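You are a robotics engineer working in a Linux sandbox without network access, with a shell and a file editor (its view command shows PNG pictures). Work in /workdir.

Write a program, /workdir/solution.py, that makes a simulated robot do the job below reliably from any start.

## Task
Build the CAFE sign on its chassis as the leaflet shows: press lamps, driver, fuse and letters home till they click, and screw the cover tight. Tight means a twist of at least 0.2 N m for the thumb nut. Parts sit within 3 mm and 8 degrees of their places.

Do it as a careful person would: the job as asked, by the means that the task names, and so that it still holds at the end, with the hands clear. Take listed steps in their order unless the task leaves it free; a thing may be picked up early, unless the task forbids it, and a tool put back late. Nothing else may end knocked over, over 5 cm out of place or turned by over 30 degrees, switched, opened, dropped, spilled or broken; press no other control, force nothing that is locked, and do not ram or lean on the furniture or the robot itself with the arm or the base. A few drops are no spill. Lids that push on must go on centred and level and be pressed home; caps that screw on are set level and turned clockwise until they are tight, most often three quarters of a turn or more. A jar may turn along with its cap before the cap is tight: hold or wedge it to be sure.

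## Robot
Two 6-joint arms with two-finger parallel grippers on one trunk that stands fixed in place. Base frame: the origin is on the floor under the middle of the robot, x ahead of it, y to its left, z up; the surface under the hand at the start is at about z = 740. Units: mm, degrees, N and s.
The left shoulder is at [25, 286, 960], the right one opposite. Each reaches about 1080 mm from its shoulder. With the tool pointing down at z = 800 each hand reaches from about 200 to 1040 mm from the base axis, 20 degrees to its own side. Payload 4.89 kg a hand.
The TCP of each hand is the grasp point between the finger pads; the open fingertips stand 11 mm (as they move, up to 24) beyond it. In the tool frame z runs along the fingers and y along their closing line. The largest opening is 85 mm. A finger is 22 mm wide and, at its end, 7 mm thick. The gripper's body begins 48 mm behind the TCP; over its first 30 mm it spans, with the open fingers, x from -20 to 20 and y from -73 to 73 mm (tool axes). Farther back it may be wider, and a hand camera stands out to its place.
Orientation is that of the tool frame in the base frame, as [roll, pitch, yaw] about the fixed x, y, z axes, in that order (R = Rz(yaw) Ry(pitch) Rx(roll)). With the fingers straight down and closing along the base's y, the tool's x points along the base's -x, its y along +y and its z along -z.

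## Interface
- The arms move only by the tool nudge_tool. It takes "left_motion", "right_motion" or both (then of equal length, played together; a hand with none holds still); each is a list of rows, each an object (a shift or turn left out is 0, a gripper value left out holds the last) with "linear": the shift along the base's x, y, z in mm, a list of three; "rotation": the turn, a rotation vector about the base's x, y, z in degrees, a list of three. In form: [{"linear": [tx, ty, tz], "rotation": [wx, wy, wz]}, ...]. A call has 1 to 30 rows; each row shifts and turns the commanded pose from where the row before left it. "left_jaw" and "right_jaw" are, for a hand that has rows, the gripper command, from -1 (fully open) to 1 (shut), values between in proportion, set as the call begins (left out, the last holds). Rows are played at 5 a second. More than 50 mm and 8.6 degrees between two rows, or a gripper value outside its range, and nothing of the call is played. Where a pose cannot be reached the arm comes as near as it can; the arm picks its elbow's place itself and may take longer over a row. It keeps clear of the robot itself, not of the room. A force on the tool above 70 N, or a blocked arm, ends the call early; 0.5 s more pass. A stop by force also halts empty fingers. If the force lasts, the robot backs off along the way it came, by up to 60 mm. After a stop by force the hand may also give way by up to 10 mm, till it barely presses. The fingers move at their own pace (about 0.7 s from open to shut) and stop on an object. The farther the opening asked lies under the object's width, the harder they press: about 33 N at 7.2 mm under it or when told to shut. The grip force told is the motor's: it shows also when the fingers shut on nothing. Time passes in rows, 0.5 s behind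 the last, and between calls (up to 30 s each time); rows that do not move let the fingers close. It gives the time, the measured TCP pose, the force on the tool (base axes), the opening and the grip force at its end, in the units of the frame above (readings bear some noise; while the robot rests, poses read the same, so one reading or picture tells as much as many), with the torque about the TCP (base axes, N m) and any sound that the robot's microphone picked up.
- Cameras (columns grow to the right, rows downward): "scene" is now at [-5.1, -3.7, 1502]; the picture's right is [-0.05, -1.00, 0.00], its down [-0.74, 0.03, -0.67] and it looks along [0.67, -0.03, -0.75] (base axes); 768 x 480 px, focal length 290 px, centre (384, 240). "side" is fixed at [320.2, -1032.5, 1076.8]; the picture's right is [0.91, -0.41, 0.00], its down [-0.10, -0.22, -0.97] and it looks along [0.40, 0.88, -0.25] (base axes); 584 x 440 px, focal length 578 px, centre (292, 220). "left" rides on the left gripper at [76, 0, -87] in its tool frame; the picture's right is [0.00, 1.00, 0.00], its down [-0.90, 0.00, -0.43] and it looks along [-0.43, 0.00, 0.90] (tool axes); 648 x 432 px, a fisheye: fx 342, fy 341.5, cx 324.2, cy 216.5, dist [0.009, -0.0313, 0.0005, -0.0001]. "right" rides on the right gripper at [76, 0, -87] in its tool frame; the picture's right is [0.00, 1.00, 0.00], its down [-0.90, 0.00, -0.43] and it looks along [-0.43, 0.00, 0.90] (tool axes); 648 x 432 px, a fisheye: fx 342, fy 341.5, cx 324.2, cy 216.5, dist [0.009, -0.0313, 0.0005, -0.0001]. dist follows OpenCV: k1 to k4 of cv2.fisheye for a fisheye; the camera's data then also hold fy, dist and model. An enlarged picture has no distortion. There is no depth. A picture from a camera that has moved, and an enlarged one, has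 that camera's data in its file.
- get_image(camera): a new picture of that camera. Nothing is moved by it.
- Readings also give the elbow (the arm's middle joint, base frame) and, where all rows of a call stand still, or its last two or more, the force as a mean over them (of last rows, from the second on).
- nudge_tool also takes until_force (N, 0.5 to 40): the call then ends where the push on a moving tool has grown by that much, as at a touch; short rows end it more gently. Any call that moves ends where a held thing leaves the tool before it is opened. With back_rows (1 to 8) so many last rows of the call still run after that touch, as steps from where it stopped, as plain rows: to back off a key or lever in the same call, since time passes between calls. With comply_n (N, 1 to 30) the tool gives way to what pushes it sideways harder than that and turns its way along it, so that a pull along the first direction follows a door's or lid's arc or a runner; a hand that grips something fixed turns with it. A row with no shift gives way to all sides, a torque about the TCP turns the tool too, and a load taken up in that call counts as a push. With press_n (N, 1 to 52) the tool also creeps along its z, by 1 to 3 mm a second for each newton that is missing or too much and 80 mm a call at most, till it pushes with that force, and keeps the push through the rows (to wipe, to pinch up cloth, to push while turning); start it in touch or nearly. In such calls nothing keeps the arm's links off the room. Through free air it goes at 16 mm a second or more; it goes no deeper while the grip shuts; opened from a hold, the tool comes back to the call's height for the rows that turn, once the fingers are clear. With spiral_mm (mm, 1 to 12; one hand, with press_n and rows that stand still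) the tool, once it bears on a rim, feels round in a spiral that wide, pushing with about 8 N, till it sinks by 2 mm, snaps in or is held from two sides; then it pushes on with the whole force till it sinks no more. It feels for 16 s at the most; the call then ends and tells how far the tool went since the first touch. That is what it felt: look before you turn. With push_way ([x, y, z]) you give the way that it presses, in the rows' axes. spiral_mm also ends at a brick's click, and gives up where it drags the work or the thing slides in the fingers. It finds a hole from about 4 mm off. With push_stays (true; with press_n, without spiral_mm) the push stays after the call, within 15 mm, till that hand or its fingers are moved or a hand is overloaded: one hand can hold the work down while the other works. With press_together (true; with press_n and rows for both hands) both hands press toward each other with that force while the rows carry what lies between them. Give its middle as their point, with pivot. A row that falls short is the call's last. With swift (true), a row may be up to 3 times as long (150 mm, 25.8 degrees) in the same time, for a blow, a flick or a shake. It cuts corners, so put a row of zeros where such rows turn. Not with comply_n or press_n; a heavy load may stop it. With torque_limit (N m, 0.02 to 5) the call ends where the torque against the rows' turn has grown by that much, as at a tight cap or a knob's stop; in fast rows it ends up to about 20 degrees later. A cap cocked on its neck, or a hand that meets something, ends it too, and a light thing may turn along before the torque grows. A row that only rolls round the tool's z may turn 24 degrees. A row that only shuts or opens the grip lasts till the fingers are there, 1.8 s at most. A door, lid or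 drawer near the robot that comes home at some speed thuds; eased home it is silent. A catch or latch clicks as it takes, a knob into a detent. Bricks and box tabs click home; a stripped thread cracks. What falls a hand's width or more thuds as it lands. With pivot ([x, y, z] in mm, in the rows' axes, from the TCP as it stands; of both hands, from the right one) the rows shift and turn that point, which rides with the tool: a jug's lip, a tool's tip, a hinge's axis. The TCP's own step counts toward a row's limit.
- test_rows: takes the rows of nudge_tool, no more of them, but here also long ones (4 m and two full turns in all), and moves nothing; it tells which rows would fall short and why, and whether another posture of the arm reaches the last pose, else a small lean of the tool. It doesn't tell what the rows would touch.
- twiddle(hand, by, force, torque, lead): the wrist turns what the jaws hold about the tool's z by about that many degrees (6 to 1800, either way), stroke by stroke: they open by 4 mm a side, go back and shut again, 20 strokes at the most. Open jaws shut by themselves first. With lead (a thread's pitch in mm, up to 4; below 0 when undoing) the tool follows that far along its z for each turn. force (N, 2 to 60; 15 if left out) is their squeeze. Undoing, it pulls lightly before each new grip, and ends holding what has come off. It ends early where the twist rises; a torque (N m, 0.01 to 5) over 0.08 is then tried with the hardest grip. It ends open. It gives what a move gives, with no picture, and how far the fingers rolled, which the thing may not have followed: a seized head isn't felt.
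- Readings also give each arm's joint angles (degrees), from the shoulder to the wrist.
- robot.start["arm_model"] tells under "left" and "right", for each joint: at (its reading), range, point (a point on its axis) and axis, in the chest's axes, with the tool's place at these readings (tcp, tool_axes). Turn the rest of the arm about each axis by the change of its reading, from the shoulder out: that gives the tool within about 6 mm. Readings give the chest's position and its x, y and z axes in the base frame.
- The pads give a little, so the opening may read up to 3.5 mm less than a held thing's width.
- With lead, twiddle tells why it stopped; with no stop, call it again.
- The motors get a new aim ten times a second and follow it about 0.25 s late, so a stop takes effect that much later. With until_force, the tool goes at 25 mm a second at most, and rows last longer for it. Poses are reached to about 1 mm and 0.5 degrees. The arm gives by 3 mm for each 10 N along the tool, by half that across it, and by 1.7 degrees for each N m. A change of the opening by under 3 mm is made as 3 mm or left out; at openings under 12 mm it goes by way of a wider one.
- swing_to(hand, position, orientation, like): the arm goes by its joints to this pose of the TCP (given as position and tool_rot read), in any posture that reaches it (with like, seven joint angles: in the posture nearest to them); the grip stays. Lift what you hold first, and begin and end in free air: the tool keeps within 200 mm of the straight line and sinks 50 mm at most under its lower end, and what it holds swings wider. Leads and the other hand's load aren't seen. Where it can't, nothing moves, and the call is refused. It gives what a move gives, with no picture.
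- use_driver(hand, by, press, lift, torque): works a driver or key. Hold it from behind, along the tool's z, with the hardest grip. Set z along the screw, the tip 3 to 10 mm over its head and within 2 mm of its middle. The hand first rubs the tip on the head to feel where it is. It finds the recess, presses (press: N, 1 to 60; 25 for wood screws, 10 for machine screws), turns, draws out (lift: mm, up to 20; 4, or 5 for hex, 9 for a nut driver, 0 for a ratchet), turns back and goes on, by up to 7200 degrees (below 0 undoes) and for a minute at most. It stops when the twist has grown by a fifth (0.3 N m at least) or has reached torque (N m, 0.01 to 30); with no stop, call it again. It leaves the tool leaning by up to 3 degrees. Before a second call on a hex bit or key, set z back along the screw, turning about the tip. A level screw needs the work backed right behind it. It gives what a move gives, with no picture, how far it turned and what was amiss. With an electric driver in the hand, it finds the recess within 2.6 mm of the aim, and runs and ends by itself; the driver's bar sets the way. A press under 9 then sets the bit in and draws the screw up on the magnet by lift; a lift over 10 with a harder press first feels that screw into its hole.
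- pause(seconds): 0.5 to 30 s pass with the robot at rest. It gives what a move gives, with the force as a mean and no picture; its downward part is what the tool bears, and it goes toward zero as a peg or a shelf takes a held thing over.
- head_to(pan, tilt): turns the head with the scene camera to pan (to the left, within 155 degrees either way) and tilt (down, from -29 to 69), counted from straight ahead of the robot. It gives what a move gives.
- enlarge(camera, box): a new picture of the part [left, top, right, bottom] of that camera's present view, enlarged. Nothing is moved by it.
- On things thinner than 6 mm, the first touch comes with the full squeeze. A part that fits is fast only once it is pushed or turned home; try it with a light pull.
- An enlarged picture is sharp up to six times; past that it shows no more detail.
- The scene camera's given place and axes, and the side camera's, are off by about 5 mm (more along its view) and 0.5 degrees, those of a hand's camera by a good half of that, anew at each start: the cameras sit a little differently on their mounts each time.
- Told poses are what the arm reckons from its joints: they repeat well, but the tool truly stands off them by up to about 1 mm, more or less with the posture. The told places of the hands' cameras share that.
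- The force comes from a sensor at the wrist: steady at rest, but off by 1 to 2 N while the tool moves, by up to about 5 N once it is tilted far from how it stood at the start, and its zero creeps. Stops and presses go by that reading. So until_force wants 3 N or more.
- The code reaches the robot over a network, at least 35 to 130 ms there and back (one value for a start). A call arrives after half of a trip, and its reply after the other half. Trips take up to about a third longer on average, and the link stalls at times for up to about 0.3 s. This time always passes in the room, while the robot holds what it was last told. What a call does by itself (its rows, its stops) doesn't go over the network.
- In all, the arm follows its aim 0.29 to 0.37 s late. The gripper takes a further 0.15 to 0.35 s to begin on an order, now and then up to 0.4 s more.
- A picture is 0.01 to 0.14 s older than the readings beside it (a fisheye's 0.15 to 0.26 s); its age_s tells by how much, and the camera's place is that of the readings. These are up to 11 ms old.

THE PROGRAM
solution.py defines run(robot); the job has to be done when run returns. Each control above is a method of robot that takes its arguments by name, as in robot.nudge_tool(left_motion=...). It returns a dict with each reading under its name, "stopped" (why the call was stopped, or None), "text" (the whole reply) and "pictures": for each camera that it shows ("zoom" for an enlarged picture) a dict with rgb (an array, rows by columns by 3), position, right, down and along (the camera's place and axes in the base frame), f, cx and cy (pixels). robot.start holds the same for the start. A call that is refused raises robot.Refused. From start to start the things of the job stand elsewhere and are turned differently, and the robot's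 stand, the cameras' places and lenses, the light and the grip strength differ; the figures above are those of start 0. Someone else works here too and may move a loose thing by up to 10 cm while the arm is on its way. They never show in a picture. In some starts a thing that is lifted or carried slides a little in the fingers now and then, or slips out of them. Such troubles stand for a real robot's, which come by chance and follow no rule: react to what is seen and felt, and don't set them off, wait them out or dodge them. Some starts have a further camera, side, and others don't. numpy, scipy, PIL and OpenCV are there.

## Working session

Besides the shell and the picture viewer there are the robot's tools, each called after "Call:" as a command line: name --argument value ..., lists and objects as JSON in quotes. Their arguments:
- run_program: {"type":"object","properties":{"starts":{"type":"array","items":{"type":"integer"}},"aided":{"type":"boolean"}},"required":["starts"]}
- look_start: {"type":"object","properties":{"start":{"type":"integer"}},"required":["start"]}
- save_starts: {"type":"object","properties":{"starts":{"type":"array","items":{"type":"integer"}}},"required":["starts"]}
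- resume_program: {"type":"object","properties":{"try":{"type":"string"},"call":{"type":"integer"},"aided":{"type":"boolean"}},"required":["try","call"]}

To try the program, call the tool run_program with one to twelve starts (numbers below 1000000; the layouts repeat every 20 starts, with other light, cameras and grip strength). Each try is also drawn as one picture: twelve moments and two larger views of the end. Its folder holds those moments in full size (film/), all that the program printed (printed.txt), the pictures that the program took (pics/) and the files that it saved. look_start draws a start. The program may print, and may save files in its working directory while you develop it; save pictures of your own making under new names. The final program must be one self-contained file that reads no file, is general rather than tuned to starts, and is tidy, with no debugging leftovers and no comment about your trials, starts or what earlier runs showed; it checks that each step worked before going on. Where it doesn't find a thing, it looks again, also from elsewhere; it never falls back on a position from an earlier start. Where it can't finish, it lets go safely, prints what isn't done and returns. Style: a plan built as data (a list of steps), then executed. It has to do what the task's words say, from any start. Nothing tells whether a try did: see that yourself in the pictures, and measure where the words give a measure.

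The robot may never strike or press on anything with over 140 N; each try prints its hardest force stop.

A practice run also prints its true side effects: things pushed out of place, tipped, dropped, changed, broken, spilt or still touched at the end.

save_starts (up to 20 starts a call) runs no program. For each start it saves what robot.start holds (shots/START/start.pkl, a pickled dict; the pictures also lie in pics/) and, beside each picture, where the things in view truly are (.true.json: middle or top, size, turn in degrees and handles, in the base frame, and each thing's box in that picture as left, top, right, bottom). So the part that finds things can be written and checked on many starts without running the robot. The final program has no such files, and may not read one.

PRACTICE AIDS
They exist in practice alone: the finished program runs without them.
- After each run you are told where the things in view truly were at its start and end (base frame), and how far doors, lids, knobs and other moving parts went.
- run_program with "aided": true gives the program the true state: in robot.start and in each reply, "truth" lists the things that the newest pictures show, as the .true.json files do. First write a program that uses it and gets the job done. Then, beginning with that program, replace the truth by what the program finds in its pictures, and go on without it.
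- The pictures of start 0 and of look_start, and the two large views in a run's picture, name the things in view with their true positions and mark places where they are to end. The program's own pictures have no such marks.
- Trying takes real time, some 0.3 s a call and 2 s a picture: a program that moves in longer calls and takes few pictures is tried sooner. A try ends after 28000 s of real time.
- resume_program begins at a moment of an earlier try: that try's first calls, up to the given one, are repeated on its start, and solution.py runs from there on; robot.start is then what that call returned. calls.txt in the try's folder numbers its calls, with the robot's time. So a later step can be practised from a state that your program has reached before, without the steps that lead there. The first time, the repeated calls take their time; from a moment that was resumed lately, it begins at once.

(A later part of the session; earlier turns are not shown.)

```bash
cd /workdir && cat src/10_geometry.py src/20_models.py
```

```text
"""Builds the CAFE sign: lamps, driver, fuse, collars, letters, cover, thumb nuts.

The head camera surveys the table, the hand cameras measure each part and the
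chassis just before they meet, and touch and sound confirm that a part is home.
Units are mm, degrees, N and s; poses are 4 x 4 matrices in the base frame.
"""
from dataclasses import dataclass, replace
from functools import cache, cached_property

import cv2
import numpy as np
from scipy import fft, ndimage, stats
from scipy.spatial.transform import Rotation

TABLE = 740.0


class Trouble(Exception):
    """A step did not work out; it may be tried again."""


# ---------------------------------------------------------------- geometry

def frame(x=0.0, y=0.0, z=0.0, yaw=0.0, pitch=0.0, roll=0.0):
    pose = np.eye(4)
    pose[:3, :3] = Rotation.from_euler("xyz", [roll, pitch, yaw], degrees=True).as_matrix()
    pose[:3, 3] = x, y, z
    return pose


def shifted(pose, x=0.0, y=0.0, z=0.0):
    """The pose moved along the base's axes."""
    moved = pose.copy()
    moved[:3, 3] += x, y, z
    return moved


def apply(pose, points):
    return np.asarray(points, float) @ pose[:3, :3].T + pose[:3, 3]


def inverse(pose):
    return np.linalg.inv(pose)


def yaw_of(pose):
    """The turn about the vertical, read from the y axis so that pitch does not matter."""
    return np.degrees(np.arctan2(-pose[0, 1], pose[1, 1]))


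def wrap(angle, period=360.0):
    return (angle + period / 2) % period - period / 2


def level(pose):
    """The pose set upright on the table."""
    return frame(pose[0, 3], pose[1, 3], TABLE, yaw_of(pose))


def apart(a, b):
    """The distance of two poses, seen from above."""
    return float(np.hypot(*(a[:2, 3] - b[:2, 3])))


class Solid:
    """An upright convex prism of one colour, with edges rounded by `bevel`."""

    def __init__(self, outline, z0, z1, colour=None, bevel=0.0, traced=True):
        self.outline = np.array(outline, float)
        self.z0, self.z1, self.colour, self.bevel, self.traced = z0, z1, colour, bevel, traced
        sides = np.roll(self.outline, -1, 0) - self.outline
        self.normals = np.c_[sides[:, 1], -sides[:, 0]] / np.hypot(*sides.T)[:, None]
        self.planes = np.vstack([np.c_[self.normals, np.zeros(len(sides))], [[0, 0, 1], [0, 0, -1]]])
        self.limits = np.r_[np.sum(self.normals * self.outline, 1), z1, -z0]
        self.corners = np.vstack([np.c_[self.outline, np.full(len(sides), z)] for z in (z0, z1)])

    def placed(self, pose):
        """A copy that is shifted, and turned about the vertical."""
        outline = self.outline @ pose[:2, :2].T + pose[:2, 3]
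        return Solid(outline, self.z0 + pose[2, 3], self.z1 + pose[2, 3], self.colour, self.bevel, self.traced)

    def distance(self, points):
        """How far the points are outside, at least."""
        return np.max(points @ self.planes.T - self.limits, axis=-1)

    def crossed(self, points, rays, grow, start):
        """Which of the lines from the points, from `start` on, pass through."""
        room = self.limits + grow - points @ self.planes.T
        pace = rays @ self.planes.T
        at = room / np.where(np.abs(pace) < 1e-9, 1e-9, pace)
        enter = np.max(np.where(pace < -1e-9, at, -np.inf), axis=1)
        leave = np.min(np.where(pace < -1e-9, np.inf, at), axis=1)
        return np.maximum(enter, start) < leave

    def silhouette(self, eye, spacing):
        """Points on the sharp core's outline as seen from `eye`, with their edges' directions."""
        before = np.roll(self.normals, 1, 0)
        mitre = (self.normals + before) / (1 + np.sum(self.normals * before, 1))[:, None]
        core = self.outline - self.bevel * mitre
        low, high = self.z0 + self.bevel, self.z1 - self.bevel
        facing = np.sum((eye[:2] - core) * self.normals, 1) > 0
        edges = []
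        for i, (a, b) in enumerate(zip(core, np.roll(core, -1, 0))):
            z = low if facing[i] else high
            edges.append(([*a, z], [*b, z]))
            if facing[i] != facing[i - 1] and high - low > spacing:
                edges.append(([*a, low], [*a, high]) if facing[i - 1] else ([*a, high], [*a, low]))
        points, directions = [], []
        for a, b in np.array(edges):
            length = np.linalg.norm(b - a)
            count = max(1, int(length / spacing))
            points.append(a + (np.arange(count)[:, None] + 0.5) / count * (b - a))
            directions.append(np.tile((b - a) / length, (count, 1)))
        return np.vstack(points), np.vstack(directions)


def box(x, y, length, width, z0, z1, colour=None, **more):
    corners = np.array([[1, 1], [-1, 1], [-1, -1], [1, -1]]) * [length / 2, width / 2]
    return Solid(corners + [x, y], z0, z1, colour, **more)


def disc(x, y, radius, z0, z1, colour=None, sides=24, **more):
    """A regular prism; `radius` is measured to its flats."""
    angles = (np.arange(sides) + 0.5) * 2 * np.pi / sides
    ring = np.c_[np.cos(angles), np.sin(angles)] * radius / np.cos(np.pi / sides)
    return Solid(ring + [x, y], z0, z1, colour, **more)


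def stroke(points, width, z0, z1, colour):
    """A round-ended line through the points, as one solid for each stretch."""
    solids = []
    for a, b in zip(np.array(points[:-1], float), np.array(points[1:], float)):
        angles = np.arctan2(*(b - a)[::-1]) + np.linspace(-np.pi / 2, np.pi / 2, 6)
        cap = np.c_[np.cos(angles), np.sin(angles)] * width / 2
        solids.append(Solid(np.vstack([b + cap, a - cap]), z0, z1, colour, traced=False))
    return solids


# ---------------------------------------------------------------- the kit
# A part's frame lies at the middle of its foot. The chassis's x runs the way
# the sign reads, its y from the cover to the letters, and its z = 0 is the table.

DECK = 22.0
BAYS = (-108.0, -36.0, 36.0, 108.0)
BAY_Y, SERVICE_Y = 30.0, -42.0
STUDS = (-52.0, 52.0)
DRIVER_X, FUSE_X = -16.0, 29.0


def chassis_solids():
    solids = [box(0, 0, 310, 138, 0, DECK, "grey", bevel=1.0),
              disc(FUSE_X, SERVICE_Y, 10.5, DECK, DECK + 8, "black")]
    for side in (-1, 1):
        solids.append(box(DRIVER_X + side * 27.2, SERVICE_Y, 0.8, 28, DECK, DECK, "black"))
        solids.append(box(DRIVER_X, SERVICE_Y + side * 14.2, 54, 0.8, DECK, DECK, "black"))
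        solids.append(disc(side * STUDS[1], SERVICE_Y, 2.5, DECK, 64, "grey", sides=8, traced=False))
    for x in BAYS:
        solids.append(box(x, BAY_Y, 47.3, 47.3, DECK, DECK + 4, "white", traced=False))
        for side in (-1, 1):
            solids.append(box(x + side * 20.3, BAY_Y, 3, 8, DECK, 44, "white", traced=False))
    return solids


def letter_solids(colour, strokes):
    solids = [box(0, 0, 47.4, 47.4, 0, 6, colour, traced=False), box(0, 0, 54, 54, 6, 18, colour, bevel=0.8)]
    return solids + [piece for line in strokes for piece in stroke(line, 10.3, 18, 20, "white")]


def collar_solids():
    return [wall for side in (-25.5, 25.5) for wall in (box(side, 0, 3, 54, 0, 28, "black", bevel=0.3),
                                                        box(0, side, 54, 3, 0, 28, "black", bevel=0.3))]


def cover_solids():
    vents = [box(x, 0, 3, 26, 28, 28, "black") for x in range(-24, 25, 8)]
    holes = [disc(x, 0, 3, 28, 28, "black", sides=12) for x in STUDS]
    return [box(0, 0, 134, 44, 0, 28, "slate")] + vents + holes


@dataclass(eq=False)
class Kind:
    """A sort of part: its looks, how it is gripped and how it goes in."""
    name: str
    count: int
    solids: list
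    period: int          # it fits the same after this turn; 0 if it is round
    grips: dict          # turn of the tool against the part -> width between the fingers
    grip_height: float   # of the fingertips over the part's foot
    lead: float          # height over its seat down to which it touches nothing
    rim: float           # height over its seat at which a badly aimed part comes to rest
    clicks: bool = False

    @cached_property
    def height(self):
        return max(solid.z1 for solid in self.solids)

    @cached_property
    def paints(self):
        return {solid.colour for solid in self.solids} - {None}

    @cached_property
    def radius(self):
        return max(np.hypot(*solid.outline.T).max() for solid in self.solids)

    @cached_property
    def bulk(self):
        """One solid that takes in the whole part."""
        points = np.vstack([solid.outline for solid in self.solids]).astype(np.float32)
        return Solid(cv2.convexHull(points)[:, 0], 0, self.height)


def square_grips(width, length=None):
    return {0: width, 180: width} | ({90: length, 270: length} if length else {})


def round_grips(width, step):
    return {turn: width for turn in range(0, 360, step)}


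def letter(name, colour, strokes):
    return Kind(name, 1, letter_solids(colour, strokes), 360, square_grips(54, 54), 8.5, 11, 6, clicks=True)


C_ARC = [(3.5 + 15 * np.cos(a), 15 * np.sin(a)) for a in np.radians(np.linspace(52, 308, 9))]
LETTERS = (
    letter("letter C", "red", [C_ARC]),
    letter("letter A", "yellow", [[(-15, -15), (0, 15), (15, -15)], [(-9, -6), (9, -6)]]),
    letter("letter F", "green", [[(-10.5, -15), (-10.5, 15), (10.5, 15)], [(-10.5, 0), (5, 0)]]),
    letter("letter E", "blue", [[(11, -15), (-11, -15), (-11, 15), (11, 15)], [(-11, 0), (5, 0)]]),
)
CHASSIS = Kind("chassis", 1, chassis_solids(), 360, {}, 0, 0, 0)
COVER = Kind("cover", 1, cover_solids(), 180, square_grips(44), 14, 47, 14)
COLLAR = Kind("collar", 4, collar_solids(), 90, square_grips(54, 54), 13, 27, 4)
DRIVER = Kind("driver", 1, [box(0, 0, 52, 26, 0, 18, "black", bevel=0.8),
                            box(5.2, 0, 34.4, 20.4, 18, 18, "white"),
                            box(-21, 0, 10.4, 26.4, 9, 19, "orange", bevel=0.8)],
              360, square_grips(26, 52), 4, 14, 8, clicks=True)
LAMP = Kind("lamp", 4, [box(0, 0, 27.4, 23.4, 0, 10, "green", bevel=0.8),
                        box(0, 0, 28, 24, 10, 13, "white", bevel=0.8),
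                        disc(0, 0, 6.9, 13, 13.6, "lemon")],
            180, square_grips(24, 28), 3.5, 13, 7, clicks=True)
NUT = Kind("nut", 2, [disc(0, 0, 7, 0, 7, "brass", traced=False),
                      disc(0, 0, 12.07, 7, 18, "brass", sides=12),
                      disc(0, 0, 2.75, 18, 18, "black", sides=12)],
           30, round_grips(24, 30), 6, 19, 14)
FUSE = Kind("fuse", 1, [disc(0, 0, 7, 0, 6, traced=False), disc(0, 0, 7, 6, 23, "red", bevel=0.8)],
            0, round_grips(14, 30), 11, 14, 8, clicks=True)
HOLDER = Kind("fuse holder", 1, [disc(0, 0, 10.5, 0, 8, "black")], 0,
              {turn: 21 for turn in (0, 30, 150, 180, 210, 330)}, 2.5, 0, 0)
PARTS = (COVER, *LETTERS, COLLAR, DRIVER, LAMP, NUT, FUSE)


@dataclass(eq=False)
class Thing:
    kind: Kind
    pose: np.ndarray
    score: float = 1.0

    @property
    def body(self):
        return [(solid, self.pose) for solid in self.kind.solids]


def fingertip(opening):
    """How far the fingertips stand beyond the TCP; the fingers swing on links as they shut."""
    return np.sqrt(57.5 ** 2 - (opening / 2 - 5.7) ** 2) - 33.5


@cache
def hand_solids(opening):
    """The hand in the tool's frame: wrist, camera and its counterweight, then body, fingers and knuckles."""
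    tip, half = fingertip(opening), opening / 2
    solids = [box(0, 0, 78, 78, -300, -78), box(76, 0, 64, 34, -130, -76), box(-45, 0, 24, 40, -128, -82),
              box(0, 0, 40, 146, -95, -48)]
    for side in (-1, 1):
        solids += [box(0, side * (half + 3.75), 22, 7.5, tip - 38, tip),
                   box(0, side * (half + 7), 22, 14, tip - 38, tip - 7),
                   box(0, side * (half + 16), 30, 32, -50, tip - 35)]
    return solids


@cache
def hand_points(opening):
    """Points all over the hand's surface."""
    clouds = []
    for solid in hand_solids(opening):
        low, high = solid.corners.min(axis=0), solid.corners.max(axis=0)
        spacing = 6 if high[2] - low[2] < 100 else 20
        axes = [np.linspace(a, b, int((b - a) / spacing) + 2) for a, b in zip(low, high)]
        points = np.stack(np.meshgrid(*axes), axis=-1).reshape(-1, 3)
        clouds.append(points[solid.distance(points) > -0.01])
    return np.vstack(clouds)
```

```bash
cd /workdir && cat src/60_job.py src/90_plan.py
```

```text
# ---------------------------------------------------------------- the work

SURVEY_AREA = (450, -800), (1180, 820)
SURVEY_STRIPS = ((820, 250), (330, -230), (-150, -800))
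IN_FRONT = np.array([[x, y, TABLE] for x in range(600, 900, 12) for y in range(-500, 500, 12)])
NUDGES = ((0, 0), (0, 0), (0.8, 0), (-0.8, 0), (0, 0.8), (0, -0.8))


class Job:
    def __init__(self, robot):
        self.robot = robot
        readings = dict(robot.start)
        self.arms = [Arm(robot, side, readings) for side in ("left", "right")]
        self.bench = Bench(self.arms)
        self.head_mount = np.eye(4)

    # ------------------------------------------------------------ getting about

    def park(self, arm):
        if np.linalg.norm((arm.pose - arm.rest)[:3, 3]) > 20:
            self.travel(arm, arm.rest)

    def travel(self, arm, goal, opening=None):
        """Goes over everything on the table to the goal, or to where it is above SKY."""
        if goal is not arm.rest:
            self.park(self.arms[1 - self.arms.index(arm)])
        widest = max(arm.opening, opening or 0)
        arm.rise(aloft(arm.pose, arm.opening, arm.load)[2, 3])
        goal = aloft(goal, opening or arm.opening, arm.load)
        middle = (arm.pose + goal)[:3, 3] / 2
        inland = frame(min(middle[0], 680), min(middle[1], 300), 900) @ DOWN
        ways = [arm.path(arm.pose, goal, 45), arm.path(arm.pose, inland, 45) + arm.path(inland, goal, 45)[1:]]
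        ways = [[arm.pose] + [aloft(pose, widest, arm.load) for pose in way[1:-1]] + [goal] for way in ways]
        if self.bench.room:
            gaps = [min(self.bench.headroom(arm, pose, widest) for pose in way) for way in ways]
            ways = ways if gaps[0] > min(12, gaps[1] - 1) else ways[1:]
        if arm.follow(ways[0], opening=opening):
            raise Trouble(f"the {arm.side} arm was stopped: {arm.readings['stopped']}")
        if np.linalg.norm((arm.pose - goal)[:3, 3]) > 3:
            arm.move(goal)

    # ------------------------------------------------------------ looking

    def head_views(self):
        for arm in self.arms:
            self.park(arm)
        whole = View(self.robot.get_image(camera="scene")["pictures"]["scene"])
        views = []
        for strip in SURVEY_STRIPS:
            pixels = whole.project([[x, y, TABLE] for x, _ in SURVEY_AREA for y in strip]).clip(0, whole.rgb.shape[1::-1])
            area = [int(edge) for edge in (*pixels.min(axis=0), *pixels.max(axis=0))]
            views.append(View(self.robot.enlarge(camera="scene", box=area)["pictures"]["zoom"], self.head_mount))
        return views

    def survey(self, views):
        """Finds the table, the chassis, the leaflet and the loose parts in the head's views."""
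        bench, hands = self.bench, [pair for arm in self.arms for pair in arm.body]
        rough = Map(views, *SURVEY_AREA, 5.0, IN_FRONT, hands).match(bench.sign.kind, np.array([780.0, 0]), 400)
        seen = Map(views, *SURVEY_AREA, 2.0, IN_FRONT, hands)
        sign = seen.sharpen(seen.match(bench.sign.kind, rough.pose[:2, 3], 30))
        if sign.score < 0.6:
            raise Trouble("the chassis is not in sight")
        bench.sign, bench.room = sign, Room(seen)
        seen.explain(sign.body)
        bench.room.find_leaflet()
        for kind in PARTS:
            if bench.missing[kind]:
                bench.update(kind, seen)
        log_survey(self)  #dbg

    def calibrate_hand(self, arm):
        """Finds how the hand's camera sits, from three views of the chassis; finds the chassis too."""
        sign = self.bench.sign
        place = sign.pose[:2, 3] - arm.base[:2]
        place = arm.base[:2] + place * min(1.0, 850 / np.linalg.norm(place))
        views, screens = [], []
        for turn in (-80, 0, 80):
            self.travel(arm, frame(*place, TABLE + 160, turn) @ DOWN, opening=85)
            arm.play([STILL])
            views.append(arm.look())
            screens.append(arm.fingers)
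        seen = self.flatten(arm, views[1], sign.pose, 260, 2.5, screens[1])
        guess = seen.sharpen(seen.match(sign.kind, sign.pose[:2, 3], 60))
        pose, mount, agreement = calibrate(views, screens, sign.kind.solids, guess.pose, [10, 10, 3, 3, 3, 4, 0.4, 0.4, 0.4])
        note("calibrated", arm.side, six(pose), six(mount), agreement, guess.score)  #dbg
        if agreement < 0.3:
            raise Trouble(f"the {arm.side} hand's camera does not make out the chassis")
        sign.pose, arm.mount = pose, mount

    def prepare(self):
        """Learns the table and the cameras' errors."""
        self.robot.head_to(pan=0, tilt=45)
        views = self.head_views()
        self.survey(views)
        seen = self.bench.sign.pose
        for arm in sorted(self.arms, key=lambda arm: arm.sign * seen[1, 3]):
            self.calibrate_hand(arm)
        exact = self.bench.sign.pose
        view = min(views, key=lambda view: abs(view.project(seen[:3, 3])[0] - view.rgb.shape[1] / 2))
        self.head_mount = inverse(view.told) @ exact @ inverse(seen) @ view.told
        for view in views:
            view.pose = view.told @ self.head_mount
        self.bench.loose = []
        self.survey(views)
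        self.bench.sign.pose = exact

    def flatten(self, arm, view, middle, reach, step, screens):
        return Map([view], middle[:2, 3] - reach, middle[:2, 3] + reach, step, self.bench.room.ground, screens)

    def spot(self, arm, thing):
        """Looks for the thing with the hand's camera; gives it back if it is about where it was."""
        kind = thing.kind
        seen = self.flatten(arm, arm.look(), thing.pose, 150 + kind.radius, 1.0 + kind.radius / 70, arm.fingers)
        seen.explain(self.bench.sign.body)
        for found in self.bench.update(kind, seen):
            note("  spotted", kind.name, six(found.pose), round(found.score, 2), "expected", six(thing.pose))  #dbg
            turned = wrap(yaw_of(found.pose) - yaw_of(thing.pose), kind.period) if kind.period else 0
            if apart(found.pose, thing.pose) < 20 and abs(turned) < 16:
                found.pose = frame(*found.pose[:3, 3], yaw_of(thing.pose) + turned)
                return found
        return None

    def sight_sign(self, arm, view):
        """The chassis's pose as this arm's camera sees it from where it is."""
        sign, screens = self.bench.sign, arm.fingers + arm.cargo
        pose, agreement = refine(view, sign.kind.solids, sign.pose, [4, 4, 1.2, 1.5, 0.3, 0.3], (5, 2.5, 1.2, 0.8), screens, 2.0)
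        if agreement < 0.5:
            note("  sign not where expected", agreement)  #dbg
            found = self.flatten(arm, view, sign.pose, 320, 3.0, screens).match(sign.kind, sign.pose[:2, 3], 110)
            pose, agreement = refine(view, sign.kind.solids, found.pose, [8, 8, 1.2, 3, 0.3, 0.3], (12, 6, 3, 1.5, 0.8), screens, 2.0)
        log_fit("sign", arm, view, sign.kind.solids, sign.pose, pose, agreement, screens)  #dbg
        if agreement < 0.5:
            raise Trouble("the chassis is not where it was")
        sign.pose = level(pose)
        return pose

    def sight_load(self, arm, view, reaches):
        """Measures how the part sits in the fingers."""
        load = arm.load
        axes = frame(yaw=yaw_of(inverse(load.pose)))
        solids = [solid.placed(inverse(axes)) for solid in load.kind.solids]
        guess = arm.pose @ load.pose @ axes
        screens = [(solid, arm.pose) for solid in hand_solids(load.width + 4)[3:]] + self.bench.sign.body
        spin = 0.6 if load.kind.period else 1e-3
        pose, agreement = refine(view, solids, guess, [2, 0.7, 0.6, spin, 0.4, 0.2], reaches, screens, 1.0)
        if agreement < 0.6:
            slid = refine(view, solids, guess, [5, 0.7, 4, spin, 6, 0.3], (8, 5, 3, *reaches), screens, 1.0)
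            note("  slid?", agreement, slid[1])  #dbg
            if slid[1] > agreement + 0.1:
                pose, agreement = slid
        log_fit(load.kind.name, arm, view, solids, guess, pose, agreement, screens)  #dbg
        load.pose = inverse(arm.pose) @ pose @ inverse(axes)

    # ------------------------------------------------------------ handling

    def take(self, grip, pose):
        """Closes the fingers on the part that has this pose."""
        arm, tool = grip.arm, pose @ grip.hold
        arm.move(shifted(tool, z=TABLE + 36 - min(pose[2, 3] + grip.kind.grip_height, TABLE + 10)))
        if arm.lower(tool):
            raise Trouble(f"the fingers met something on their way to the {grip.kind.name}")
        arm.shut()
        if abs(arm.opening - grip.width) > 3.5:
            arm.play([STILL], opening=grip.width + PLAY)
            raise Trouble(f"the fingers missed the {grip.kind.name}")
        held = inverse(grip.hold)
        held[[0, 2], 3] = (inverse(arm.pose) @ pose)[[0, 2], 3]
        arm.load = Load(grip.kind, held, grip.width)

    def set_down(self, arm, spot):
        kind, tool = arm.load.kind, spot @ inverse(arm.load.pose)
        self.travel(arm, tool)
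        arm.move(shifted(tool, z=34))
        zero = arm.push
        if not arm.lower(shifted(tool, z=5)):
            arm.lower(shifted(tool, z=-3), pace=2.0, force=3.5)
        arm.relax(zero)
        self.bench.loose.append(Thing(kind, level(arm.pose @ arm.load.pose)))
        arm.let_go()

    def fetch(self, step):
        """Gets a part into a hand that can put it in; gives that hand and the part's seat."""
        for _ in range(8):
            route = self.bench.route(step.kind, step.seat)
            grip, arm = route.grip, route.grip.arm
            note(step.name, "route", arm.side, grip.turn, grip.tilt, six(route.thing.pose), route.seats, six(route.goal), round(route.cost, 1))  #dbg
            self.travel(arm, route.thing.pose @ grip.hold, opening=grip.width + PLAY)
            thing = self.spot(arm, route.thing)
            if not thing or self.bench.effort(grip, thing.pose, but=thing) == np.inf:
                continue
            self.take(grip, thing.pose)
            self.bench.loose.remove(thing)
            if route.seats:
                return arm, route.goal
            self.set_down(arm, route.goal)
        raise Trouble(f"the {step.kind.name} could not be fetched")

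    def draw_near(self, steps):
        """Slides the chassis closer, by its fuse holder, if a seat is beyond easy reach."""
        bench = self.bench
        shift = bench.pull(steps)
        if shift is None:
            return
        holder = frame(FUSE_X, SERVICE_Y, DECK)
        options = bench.options(HOLDER, bench.sign.pose @ holder, TILTS[:5], play=10)
        if not options:
            raise Trouble("no hand reaches the chassis")
        grip = options[0][1]
        arm = grip.arm
        note("pull", shift, arm.side, grip.turn, grip.tilt)  #dbg
        self.travel(arm, bench.sign.pose @ holder @ grip.hold, opening=grip.width + 10)
        self.take(grip, self.sight_sign(arm, arm.look()) @ holder)
        arm.move(shifted(arm.pose, *shift), pace=6.0)
        bench.sign.pose = shifted(bench.sign.pose, *shift)
        arm.let_go()
        arm.rise(SKY + 40)
        self.sight_sign(arm, arm.look())

    def insert(self, arm, seat):
        """Lowers the held part past the rim of its seat; gives the seat's pose and the tool's unloaded push."""
        load, kind = arm.load, arm.load.kind
        self.travel(arm, self.bench.sign.pose @ seat @ inverse(load.pose))
        view = arm.look()
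        sign = self.sight_sign(arm, view)
        self.sight_load(arm, view, (4, 2, 1))
        for nudge in NUDGES:
            hover = shifted(sign @ seat @ inverse(load.pose), z=kind.lead)
            if arm.pose[2, 3] > hover[2, 3] + 8:
                if apart(arm.pose, hover) > 3:
                    arm.move(shifted(hover, z=arm.pose[2, 3] - hover[2, 3]))
                arm.lower(hover)
            sign = self.sight_sign(arm, arm.look())
            self.sight_load(arm, arm.look(apply(arm.pose @ load.pose, [0, 0, kind.height / 2]), min(kind.radius + 8, 70)), (2, 1, 0.6))
            goal = sign @ seat @ frame(*nudge) @ inverse(load.pose)
            note("  off at hover", six(inverse(sign @ seat) @ arm.pose @ load.pose))  #dbg
            arm.move(shifted(goal, z=kind.lead - 1.5), within=0.4, pace=5.0)
            zero = arm.push
            if kind.lead < kind.rim + 10 or not arm.lower(shifted(goal, z=kind.rim + 3), pace=3.0, force=4.0):
                arm.lower(shifted(goal, z=-1.5), pace=1.5, force=3.5)
            height = arm.pose[2, 3] - goal[2, 3]
            note("  touched at", six(inverse(sign @ seat) @ arm.pose @ load.pose))  #dbg
            if height < kind.rim - 1.5 or kind is NUT:
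                return sign @ seat, zero
            arm.rise(goal[2, 3] + kind.lead)
        raise Trouble(f"the {kind.name} does not go into its seat")

    def press(self, arm, seat, zero):
        """Presses the held part home."""
        kind = arm.load.kind
        for force in ((18, 28, 36) if kind.clicks else (8,)):
            arm.lower(shifted(arm.pose, z=-(kind.rim + GIVE * force)), pace=1.0, force=force)
            note("  pressed", force, six(inverse(seat) @ arm.pose @ arm.load.pose), arm.sounds)  #dbg
            arm.relax(zero)
            if any(arm.sounds):
                break

    def fit(self, step):
        arm, seat = self.fetch(step)
        arm.sounds = []
        placed, zero = self.insert(arm, seat)
        if step.kind is NUT:
            self.screw(arm, placed, zero)
        else:
            self.press(arm, placed, zero)
        dev_seated(self, arm, seat)  #dbg
        arm.let_go()
        arm.rise(aloft(arm.pose, arm.opening)[2, 3])
        self.bench.add_to_sign(step.kind, seat)
        dev_released(self, arm, step, seat)  #dbg


# ---------------------------------------------------------------- the plan

@dataclass
class Step:
    name: str
    kind: Kind
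    seat: np.ndarray    # in the chassis's frame


PLAN = [
    *(Step(f"lamp {n}", LAMP, frame(x, BAY_Y, DECK + 4.5)) for n, x in enumerate(BAYS, 1)),
    Step("driver", DRIVER, frame(DRIVER_X, SERVICE_Y, DECK)),
    Step("fuse", FUSE, frame(FUSE_X, SERVICE_Y, DECK)),
    *(Step(f"collar {n}", COLLAR, frame(x, BAY_Y, DECK)) for n, x in enumerate(BAYS, 1)),
    *(Step(kind.name, kind, frame(x, BAY_Y, DECK + 22)) for kind, x in zip(LETTERS, BAYS)),
    Step("cover", COVER, frame(0, SERVICE_Y, DECK)),
    *(Step(f"nut {n}", NUT, frame(x, SERVICE_Y, DECK + 28)) for n, x in enumerate(STUDS, 1)),
]
```

```bash
cd /workdir && cat src/30_vision.py src/35_search.py
```

```text
# ---------------------------------------------------------------- vision

# Blends of red, green and blue in which a paint stands out from what lies around it.
KEYS = {
    "white": (0.2, 0.3, 0.5), "grey": (-0.7, 0, 1), "black": (-0.33, -0.33, -0.33), "slate": (-1, 0, 0.3),
    "red": (1, -1, 0), "yellow": (0.5, 0.5, -1), "green": (-1, 0.7, 0), "blue": (-1, 0, 1),
    "orange": (1, 0, -1), "lemon": (0.5, 0.5, -1), "brass": (0.3, 0.7, -1),
}


class View:
    """An enlarged picture with its pinhole camera; `mount` corrects the camera's told pose."""

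    def __init__(self, picture, mount=np.eye(4)):
        self.rgb = np.asarray(picture["rgb"], np.float32)
        self.focal, self.centre = picture["f"], np.array([picture["cx"], picture["cy"]]) - 0.5
        self.told = np.eye(4)
        axes = np.array([picture["right"], picture["down"], picture["along"]]).T
        self.told[:3, :3] = Rotation.from_matrix(axes).as_matrix()
        self.told[:3, 3] = picture["position"]
        self.pose = self.told @ mount

    @property
    def eye(self):
        return self.pose[:3, 3]

    def project(self, points, pose=None):
        local = apply(inverse(self.pose if pose is None else pose), points)
        return self.centre + self.focal * local[..., :2] / np.maximum(local[..., 2:], 1.0)

    def inside(self, pixels, margin=1.0):
        return np.all((pixels > margin) & (pixels < np.array(self.rgb.shape[1::-1]) - 1 - margin), axis=-1)

    def sample(self, pixels):
        pixels = np.asarray(pixels, np.float32)
        return cv2.remap(self.rgb, pixels, None, cv2.INTER_LINEAR, borderMode=cv2.BORDER_REPLICATE)

    def covered(self, body):
        """The pixels behind the body's (solid, pose) pairs."""
        mask = np.zeros(self.rgb.shape[:2], np.uint8)
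        for solid, pose in body:
            fill(mask, self.project(apply(pose, solid.corners)))
        return cv2.dilate(mask, np.ones((7, 7), np.uint8))


def fill(image, points, value=1):
    """Paints the convex hull of the points."""
    hull = cv2.convexHull(np.round(np.clip(points, -5000, 5000) * 16).astype(np.int32))
    cv2.fillConvexPoly(image, hull, value, shift=4)


def hidden(points, eye, body, grow, start):
    """Which points have one of the body's (solid, pose) pairs between them and the eye."""
    rays = (eye - points) / np.linalg.norm(eye - points, axis=1)[:, None]
    blocked = np.zeros(len(points), bool)
    for solid, pose in body:
        back = inverse(pose)
        blocked |= solid.crossed(apply(back, points), rays @ back[:3, :3].T, grow, start)
    return blocked


@dataclass
class Edges:
    """Points of a model's outline, and the lines of a picture on which they were found."""
    view: View
    points: np.ndarray
    normals: np.ndarray
    offsets: np.ndarray
    scale: np.ndarray    # mm for each pixel
    sought: int

    def errors(self, pose, camera=None):
        pixels = self.view.project(apply(pose, self.points), camera)
        return (np.sum(pixels * self.normals, 1) - self.offsets) * self.scale

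    def agreement(self, pose):
        """The share of the outline that lies on an edge."""
        return np.sum(np.abs(self.errors(pose)) < np.maximum(0.4, self.scale)) / self.sought


class Outline:
    """The part of a model's outline that a picture shows, in the model's frame."""

    def __init__(self, view, solids, pose, screens, spacing):
        self.view = view
        eye = apply(inverse(pose), view.eye)
        traced = [solid for solid in solids if solid.traced]
        pieces = [solid.silhouette(eye, spacing) for solid in traced]
        owners = np.repeat(np.array(traced), [len(points) for points, _ in pieces])
        points, directions = (np.vstack(column) for column in zip(*pieces))
        outward = np.cross(directions, eye - points)
        outward /= np.linalg.norm(outward, axis=1)[:, None]
        points += outward * np.array([[solid.bevel] for solid in owners])
        placed = apply(pose, points)
        clear = view.inside(view.project(placed), 6) & ~hidden(placed, view.eye, screens, 1.5, 3.0)
        beyond, colours = points + 0.8 * outward + [0, 0, 0.05], np.array([solid.colour for solid in owners])
        rays = (eye - beyond) / np.linalg.norm(eye - beyond, axis=1)[:, None]
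        for solid in solids:
            if solid.z1 > solid.z0:
                rows = np.nonzero(clear & (owners != solid))[0]
                start = np.where(colours[rows] == solid.colour, -40.0, 2.0)
                clear[rows] = ~solid.crossed(beyond[rows], rays[rows], 0.0, start)
        if clear.sum() < 12:
            raise Trouble("too little of the thing is in view")
        self.points, self.directions = points[clear], directions[clear]
        self.keys = np.array([KEYS[colour] for colour in colours[clear]])

    def trace(self, pose, reach):
        """Finds the picture's edge within `reach` mm of each point."""
        view, points = self.view, apply(pose, self.points)
        pixels = view.project(points)
        along = view.project(apply(pose, self.points + 0.1 * self.directions)) - pixels
        along /= np.linalg.norm(along, axis=1)[:, None] + 1e-9
        normals = np.c_[-along[:, 1], along[:, 0]]
        scale = apply(inverse(view.pose), points)[:, 2] / view.focal
        span = np.clip(reach / scale, 2.5, 60)
        steps = np.arange(-np.ceil(span.max()) - 3, np.ceil(span.max()) + 3.1, 0.5)
        lines = pixels[:, None] + steps[None, :, None] * normals[:, None]
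        colours = sum(view.sample(lines + aside * along[:, None]) for aside in (-2, -1, 0, 1, 2)) / 5
        drop = -2 * ndimage.gaussian_filter1d(np.einsum("nsc,nc->ns", colours, self.keys), 1.6, axis=1, order=1)
        peaks = (drop > np.roll(drop, 1, 1)) & (drop >= np.roll(drop, -1, 1)) & (np.abs(steps) <= span[:, None])
        best = np.argmax(np.where(peaks, drop * np.exp(-(steps / span[:, None]) ** 2), 0), axis=1)
        rows, best = np.arange(len(points)), best.clip(1, len(steps) - 2)
        left, top, right = (drop[rows, best + i] for i in (-1, 0, 1))
        found = peaks[rows, best] & (top > 2.5)
        place = steps[best] + 0.25 * (right - left) / np.maximum(2 * top - left - right, 1e-6)
        offsets = np.sum(pixels * normals, 1) + place
        return Edges(view, self.points[found], normals[found], offsets[found], scale[found], len(points))


def solve(errors, doubts, tolerance):
    """The changes, of about the given sizes, that best explain edges good to `tolerance` mm."""
    doubts = np.array(doubts, float)
    change = np.zeros(len(doubts))
    for _ in range(4):
        now = errors(change * doubts)
        slopes = np.array([errors((change + 0.01 * unit) * doubts) - now for unit in np.eye(len(doubts))]).T / 0.01
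        weights = 1 / (1 + (now / tolerance) ** 2) / (4 * tolerance) ** 2
        change -= np.linalg.solve(slopes.T * weights @ slopes + np.eye(len(doubts)), slopes.T @ (weights * now) + change)
    return change * doubts


def refine(view, solids, guess, doubts, reaches, screens=(), spacing=1.5):
    """Fits a pose to the picture's edges. Gives it with the share of the outline that agrees."""
    pose = guess
    for index, reach in enumerate(reaches):
        if index % 2 == 0:
            outline = Outline(view, solids, pose, screens, spacing)
        edges = outline.trace(pose, reach)
        pose = guess @ frame(*solve(lambda c: edges.errors(guess @ frame(*c)), doubts, reach / 5))
    return pose, edges.agreement(pose)


def calibrate(views, screens, solids, guess, doubts):
    """Fits a thing's place and turn on the table together with the mount of the camera that took the views.

    `doubts` has three entries for the thing and six for the mount."""
    pose = guess
    for reach in (12, 6, 3, 1.5, 0.8, 0.8):
        found = [Outline(view, solids, pose, screen, 2.5).trace(pose, reach) for view, screen in zip(views, screens)]

        def errors(change):
            moved, camera = guess @ frame(change[0], change[1], 0, change[2]), frame(*change[3:])
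            return np.concatenate([edges.errors(moved, edges.view.told @ camera) for edges in found])

        best = solve(errors, doubts, max(reach / 5, 0.3))
        pose, mount = guess @ frame(best[0], best[1], 0, best[2]), frame(*best[3:])
        for view in views:
            view.pose = view.told @ mount
    return pose, mount, np.mean([edges.agreement(pose) for edges in found])


# ---------------------------------------------------------------- finding things

LEAFLET_LEAN = 22.0
TABLE_COLOUR = np.array([160, 110, 78])
# Each paint from glare to shade, in a picture that is balanced to TABLE_COLOUR.
PAINTS = {
    "table": [(217, 153, 110), (91, 59, 39)],
    "white": [(320, 302, 293), (201, 188, 182), (160, 145, 135)],
    "grey": [(208, 197, 197), (132, 121, 121), (90, 77, 73)],
    "black": [(94, 88, 88), (55, 49, 48), (35, 25, 20), (14, 8, 4)],
    "slate": [(151, 151, 160), (85, 87, 97), (56, 49, 50)],
    "red": [(237, 126, 122), (217, 55, 48), (139, 33, 24), (89, 37, 25)],
    "yellow": [(279, 227, 108), (256, 187, 36), (168, 113, 15), (131, 87, 22)],
    "green": [(118, 171, 131), (53, 138, 80), (38, 70, 47), (40, 42, 25)],
    "blue": [(118, 146, 211), (54, 95, 177), (44, 59, 114), (53, 50, 67)],
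    "orange": [(275, 168, 107), (243, 129, 59), (184, 86, 35)],
    "lemon": [(273, 254, 176), (245, 207, 83)],
    "brass": [(290, 245, 120), (175, 132, 52), (122, 68, 17)],
}


def tone(colours):
    """Brightness and two hues, in steps of about one noticeable difference."""
    red, green, blue = np.moveaxis(np.log(np.asarray(colours, np.float32) + 10), -1, 0)
    return np.stack([(red + green + blue) / 0.6, (red - green) / 0.09, (blue - green) / 0.09], axis=-1)


def resemblance(tones, paint):
    stops = tone(PAINTS[paint])
    nearest = np.inf
    for a, b in zip(stops, stops[1:]):
        share = np.clip((tones - a) @ (b - a) / np.sum((b - a) ** 2), 0, 1)
        nearest = np.minimum(nearest, np.sum((tones - a - share[..., None] * (b - a)) ** 2, axis=-1))
    return 1 / (1 + (nearest / 2.5) ** 2)


def balanced(view, ground, covered):
    """The picture in the colours of PAINTS; most of the `ground` points have to be bare table."""
    pixels = view.project(ground)
    columns, rows = pixels[view.inside(pixels)].astype(int).T
    colours = view.rgb[rows, columns][covered[rows, columns] == 0]
    if len(colours) < 15:
        raise Trouble("the table is not in view")
    tones = tone(colours[::1 + len(colours) // 400])
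    alike = np.linalg.norm(tones[:, None] - tones, axis=-1) < 1.2
    typical = colours[::1 + len(colours) // 400][alike[np.argmax(alike.sum(1))]]
    gain = TABLE_COLOUR / np.maximum(np.median(typical, axis=0), 1)
    return np.minimum(cv2.GaussianBlur(view.rgb, (0, 0), 0.7) * gain, 255 * gain.min()).astype(np.float32)


class Map:
    """Pictures from one place, laid flat on the table, with each cell's likeness to each paint."""

    def __init__(self, views, low, high, step, ground, screens=()):
        self.views, self.low, self.step, self.screens = views, np.array(low, float), step, screens
        xs, ys = np.meshgrid(np.arange(low[0], high[0], step), np.arange(low[1], high[1], step))
        self.grid = np.dstack([xs, ys, np.full(xs.shape, TABLE)])
        colours = np.zeros(self.grid.shape, np.float32)
        self.open = np.zeros(xs.shape, bool)
        for view in views:
            pixels, covered = view.project(self.grid).astype(np.float32), view.covered(screens)
            seen = view.inside(pixels) & (cv2.remap(covered, pixels, None, cv2.INTER_NEAREST) == 0)
            colours[seen] = cv2.remap(balanced(view, ground, covered), pixels, None, cv2.INTER_LINEAR)[seen]
            self.open |= seen
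        self.tones = tone(colours)
        self.known = {}

    def like(self, paint):
        """Each cell's likeness to the paint; cells that are hidden or explained tell nothing."""
        if paint not in self.known:
            self.known[paint] = resemblance(self.tones, paint)
        return np.where(self.open, self.known[paint], 0.3 if paint == "table" else 0.1).astype(np.float32)

    def cells(self, points):
        """Where the points appear on the map."""
        eye = self.views[0].eye
        flat = eye[:2] + (points[..., :2] - eye[:2]) * (eye[2] - TABLE) / (eye[2] - points[..., 2:])
        return (flat - self.low) / self.step

    def shows(self, thing):
        """Whether most of the thing would be seen, if it were there."""
        corners = np.vstack([apply(pose, solid.corners) for solid, pose in thing.body])
        columns, rows = self.cells(corners).T
        return ndimage.map_coordinates(self.open.astype(np.uint8), [rows, columns], order=0).mean() > 0.85

    def explain(self, body, margin=3.0):
        """Takes the body out of the search."""
        mask = np.zeros(self.open.shape, np.uint8)
        for solid, pose in body:
            fill(mask, self.cells(apply(pose, solid.corners)))
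        size = 2 * round(margin / self.step) + 1
        self.open &= cv2.dilate(mask, np.ones((size, size), np.uint8)) == 0

    def hunches(self, kind, count):
        """The places where the kind's larger patches of paint come together best."""
        paints = {solid.colour for solid in kind.solids if np.ptp(solid.outline, axis=0).max() > 8}
        blur = 0.45 * kind.radius / self.step / 2
        blend = np.prod([cv2.GaussianBlur(self.like(p)[::2, ::2], (0, 0), blur) for p in paints - {None}], axis=0)
        rows, columns = np.nonzero(blend == ndimage.maximum_filter(blend, int(2 * blur) + 3))
        best = np.argsort(-blend[rows, columns])[:count]
        eye, seen = self.views[0].eye, self.grid[2 * rows[best], 2 * columns[best], :2]
        return seen + (eye[:2] - seen) * 0.6 * min(kind.height, 28) / (eye[2] - TABLE)

    def template(self, kind, pose, corner, size):
        """How much each paint counts in each cell of a square, if the kind stands at the pose."""
        labels = np.zeros((size, size), np.uint8)
        codes = {paint: 1 + i for i, paint in enumerate([None, *PAINTS])}
        for solid in kind.solids:
            fill(labels, self.cells(apply(pose, solid.corners)) - corner, codes[solid.colour])
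        width = 2 * round(4 / self.step) + 1
        labels[(labels == 0) & (cv2.dilate(labels, np.ones((width, width), np.uint8)) > 0)] = codes["table"]
        areas = {paint: labels == codes[paint] for paint in kind.paints | {"table"}}
        roots = {paint: np.sqrt(area.sum() + 1) for paint, area in areas.items()}
        return {paint: area * np.float32(1 / roots[paint] / sum(roots.values())) for paint, area in areas.items()}

    def match(self, kind, place, reach):
        """The likeliest pose of the kind within `reach` of the place."""
        lean = np.hypot(*(place - self.views[0].eye[:2])) / (self.views[0].eye[2] - TABLE - kind.height)
        half = int((1.15 * kind.radius + lean * kind.height / 2 + 8) / self.step)
        slack = int(reach / self.step)
        corner = np.round(self.cells(np.r_[place, TABLE + kind.height / 2])) - half
        shape = (fft.next_fast_len(2 * (half + slack) + 1, real=True),) * 2
        move = np.array([[1, 0, slack - corner[0]], [0, 1, slack - corner[1]]], np.float32)
        spectra = {paint: fft.rfft2(cv2.warpAffine(self.like(paint), move, shape, borderValue=0.1))
                   for paint in kind.paints | {"table"}}
        best = Thing(kind, frame(*place, TABLE), 0.0)
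        for yaw in np.arange(0, max(kind.period, 1), np.clip(400 / kind.radius, 4, 10)):
            template = self.template(kind, frame(*place, TABLE, yaw), corner, 2 * half + 1)
            product = sum(spectra[paint] * fft.rfft2(weights, shape).conj() for paint, weights in template.items())
            _, score, _, cell = cv2.minMaxLoc(fft.irfft2(product, shape)[:2 * slack + 1, :2 * slack + 1])
            if score > best.score:
                best = Thing(kind, frame(*(place + (np.array(cell) - slack) * self.step), TABLE, yaw), score)
        return best

    def sharpen(self, thing):
        """Fits a matched thing to the edges in the picture that shows it best."""
        view = max(self.views, key=lambda v: -np.abs(v.project(thing.pose[:3, 3]) / v.rgb.shape[1::-1] - 0.5).max())
        doubts = [4, 4, 1e-3, 6 if thing.kind.period else 1e-3]
        try:
            thing.pose, _ = refine(view, thing.kind.solids, thing.pose, doubts, (4, 2.5, 1.5), self.screens)
        except Trouble:
            pass
        return thing

    def find(self, kind, count):
        """Up to `count` things of the kind, the likeliest first."""
        matches = [self.match(kind, place, 8 + 0.5 * kind.radius) for place in self.hunches(kind, count + 3)]
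        found = []
        for thing in sorted(matches, key=lambda match: -match.score):
            if len(found) < count and thing.score > 0.52 and all(apart(thing.pose, t.pose) > kind.radius for t in found):
                found.append(self.sharpen(thing))
                self.explain(thing.body)
        return found

    def patch(self, cells, width, share):
        """The hull of the patches that have this share of the largest one's area, without what is narrower than `width`."""
        size = int(width / self.step) | 1
        cells = cv2.morphologyEx(cells.astype(np.uint8), cv2.MORPH_OPEN, np.ones((size, size), np.uint8))
        outlines, _ = cv2.findContours(cells, cv2.RETR_EXTERNAL, cv2.CHAIN_APPROX_SIMPLE)
        hull = np.zeros(self.open.shape, np.uint8)
        if outlines:
            least = share * max(map(cv2.contourArea, outlines))
            fill(hull, np.vstack([outline[:, 0] for outline in outlines if cv2.contourArea(outline) >= least]))
        return hull > 0

    def depth(self, cells):
        """How far each cell lies inside the patch; below 0 if it is outside."""
        return (ndimage.distance_transform_edt(cells) - ndimage.distance_transform_edt(~cells)) * self.step


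class Room:
    """The table as the head sees it: its bare surface, the wall at its left end and the leaflet on it."""

    def __init__(self, survey):
        self.survey = survey
        lit = survey.tones[..., 0] > tone(0.6 * TABLE_COLOUR)[0]
        table = survey.patch((survey.like("table") > 0.6) & lit, 40, 0.2)
        if not table.any():
            raise Trouble("the table is not in view")
        self.inland = survey.depth(table)
        self.wall = np.percentile(np.max(np.where(table, survey.grid[..., 1], -np.inf), axis=0), 60)
        self.ground = survey.grid[(self.inland > 30) & (survey.like("table") > 0.6)][::37]
        self.leaflet = []
        survey.open &= self.inland > -30

    def find_leaflet(self):
        """Takes the largest white patch for the leaflet, which leans back from its lower edge."""
        survey = self.survey
        sheet = survey.patch(ndimage.binary_closing(survey.like("white") > 0.5, iterations=2), 6, 1.0)
        if sheet.sum() * survey.step ** 2 < 100 ** 2:
            return
        rows = np.nonzero(sheet.any(axis=1))[0]
        edge = survey.grid[rows, sheet[rows].argmax(axis=1), :2]
        slope, x, *_ = stats.siegelslopes(edge[::3, 0], edge[::3, 1])
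        foot = edge[np.abs(edge[:, 0] - x - slope * edge[:, 1]) < 6, 1]
        y = (foot.min() + foot.max()) / 2
        pose = frame(x + slope * y, y, TABLE, -np.degrees(np.arctan(slope)), LEAFLET_LEAN)
        self.leaflet = [(box(40, 0, 80, np.ptp(foot) + 10, -30, 330), pose)]
        sheet &= survey.grid[..., 0] > x + slope * survey.grid[..., 1]
        self.inland = np.minimum(self.inland, -survey.depth(sheet))
        survey.open &= self.inland > -30
```

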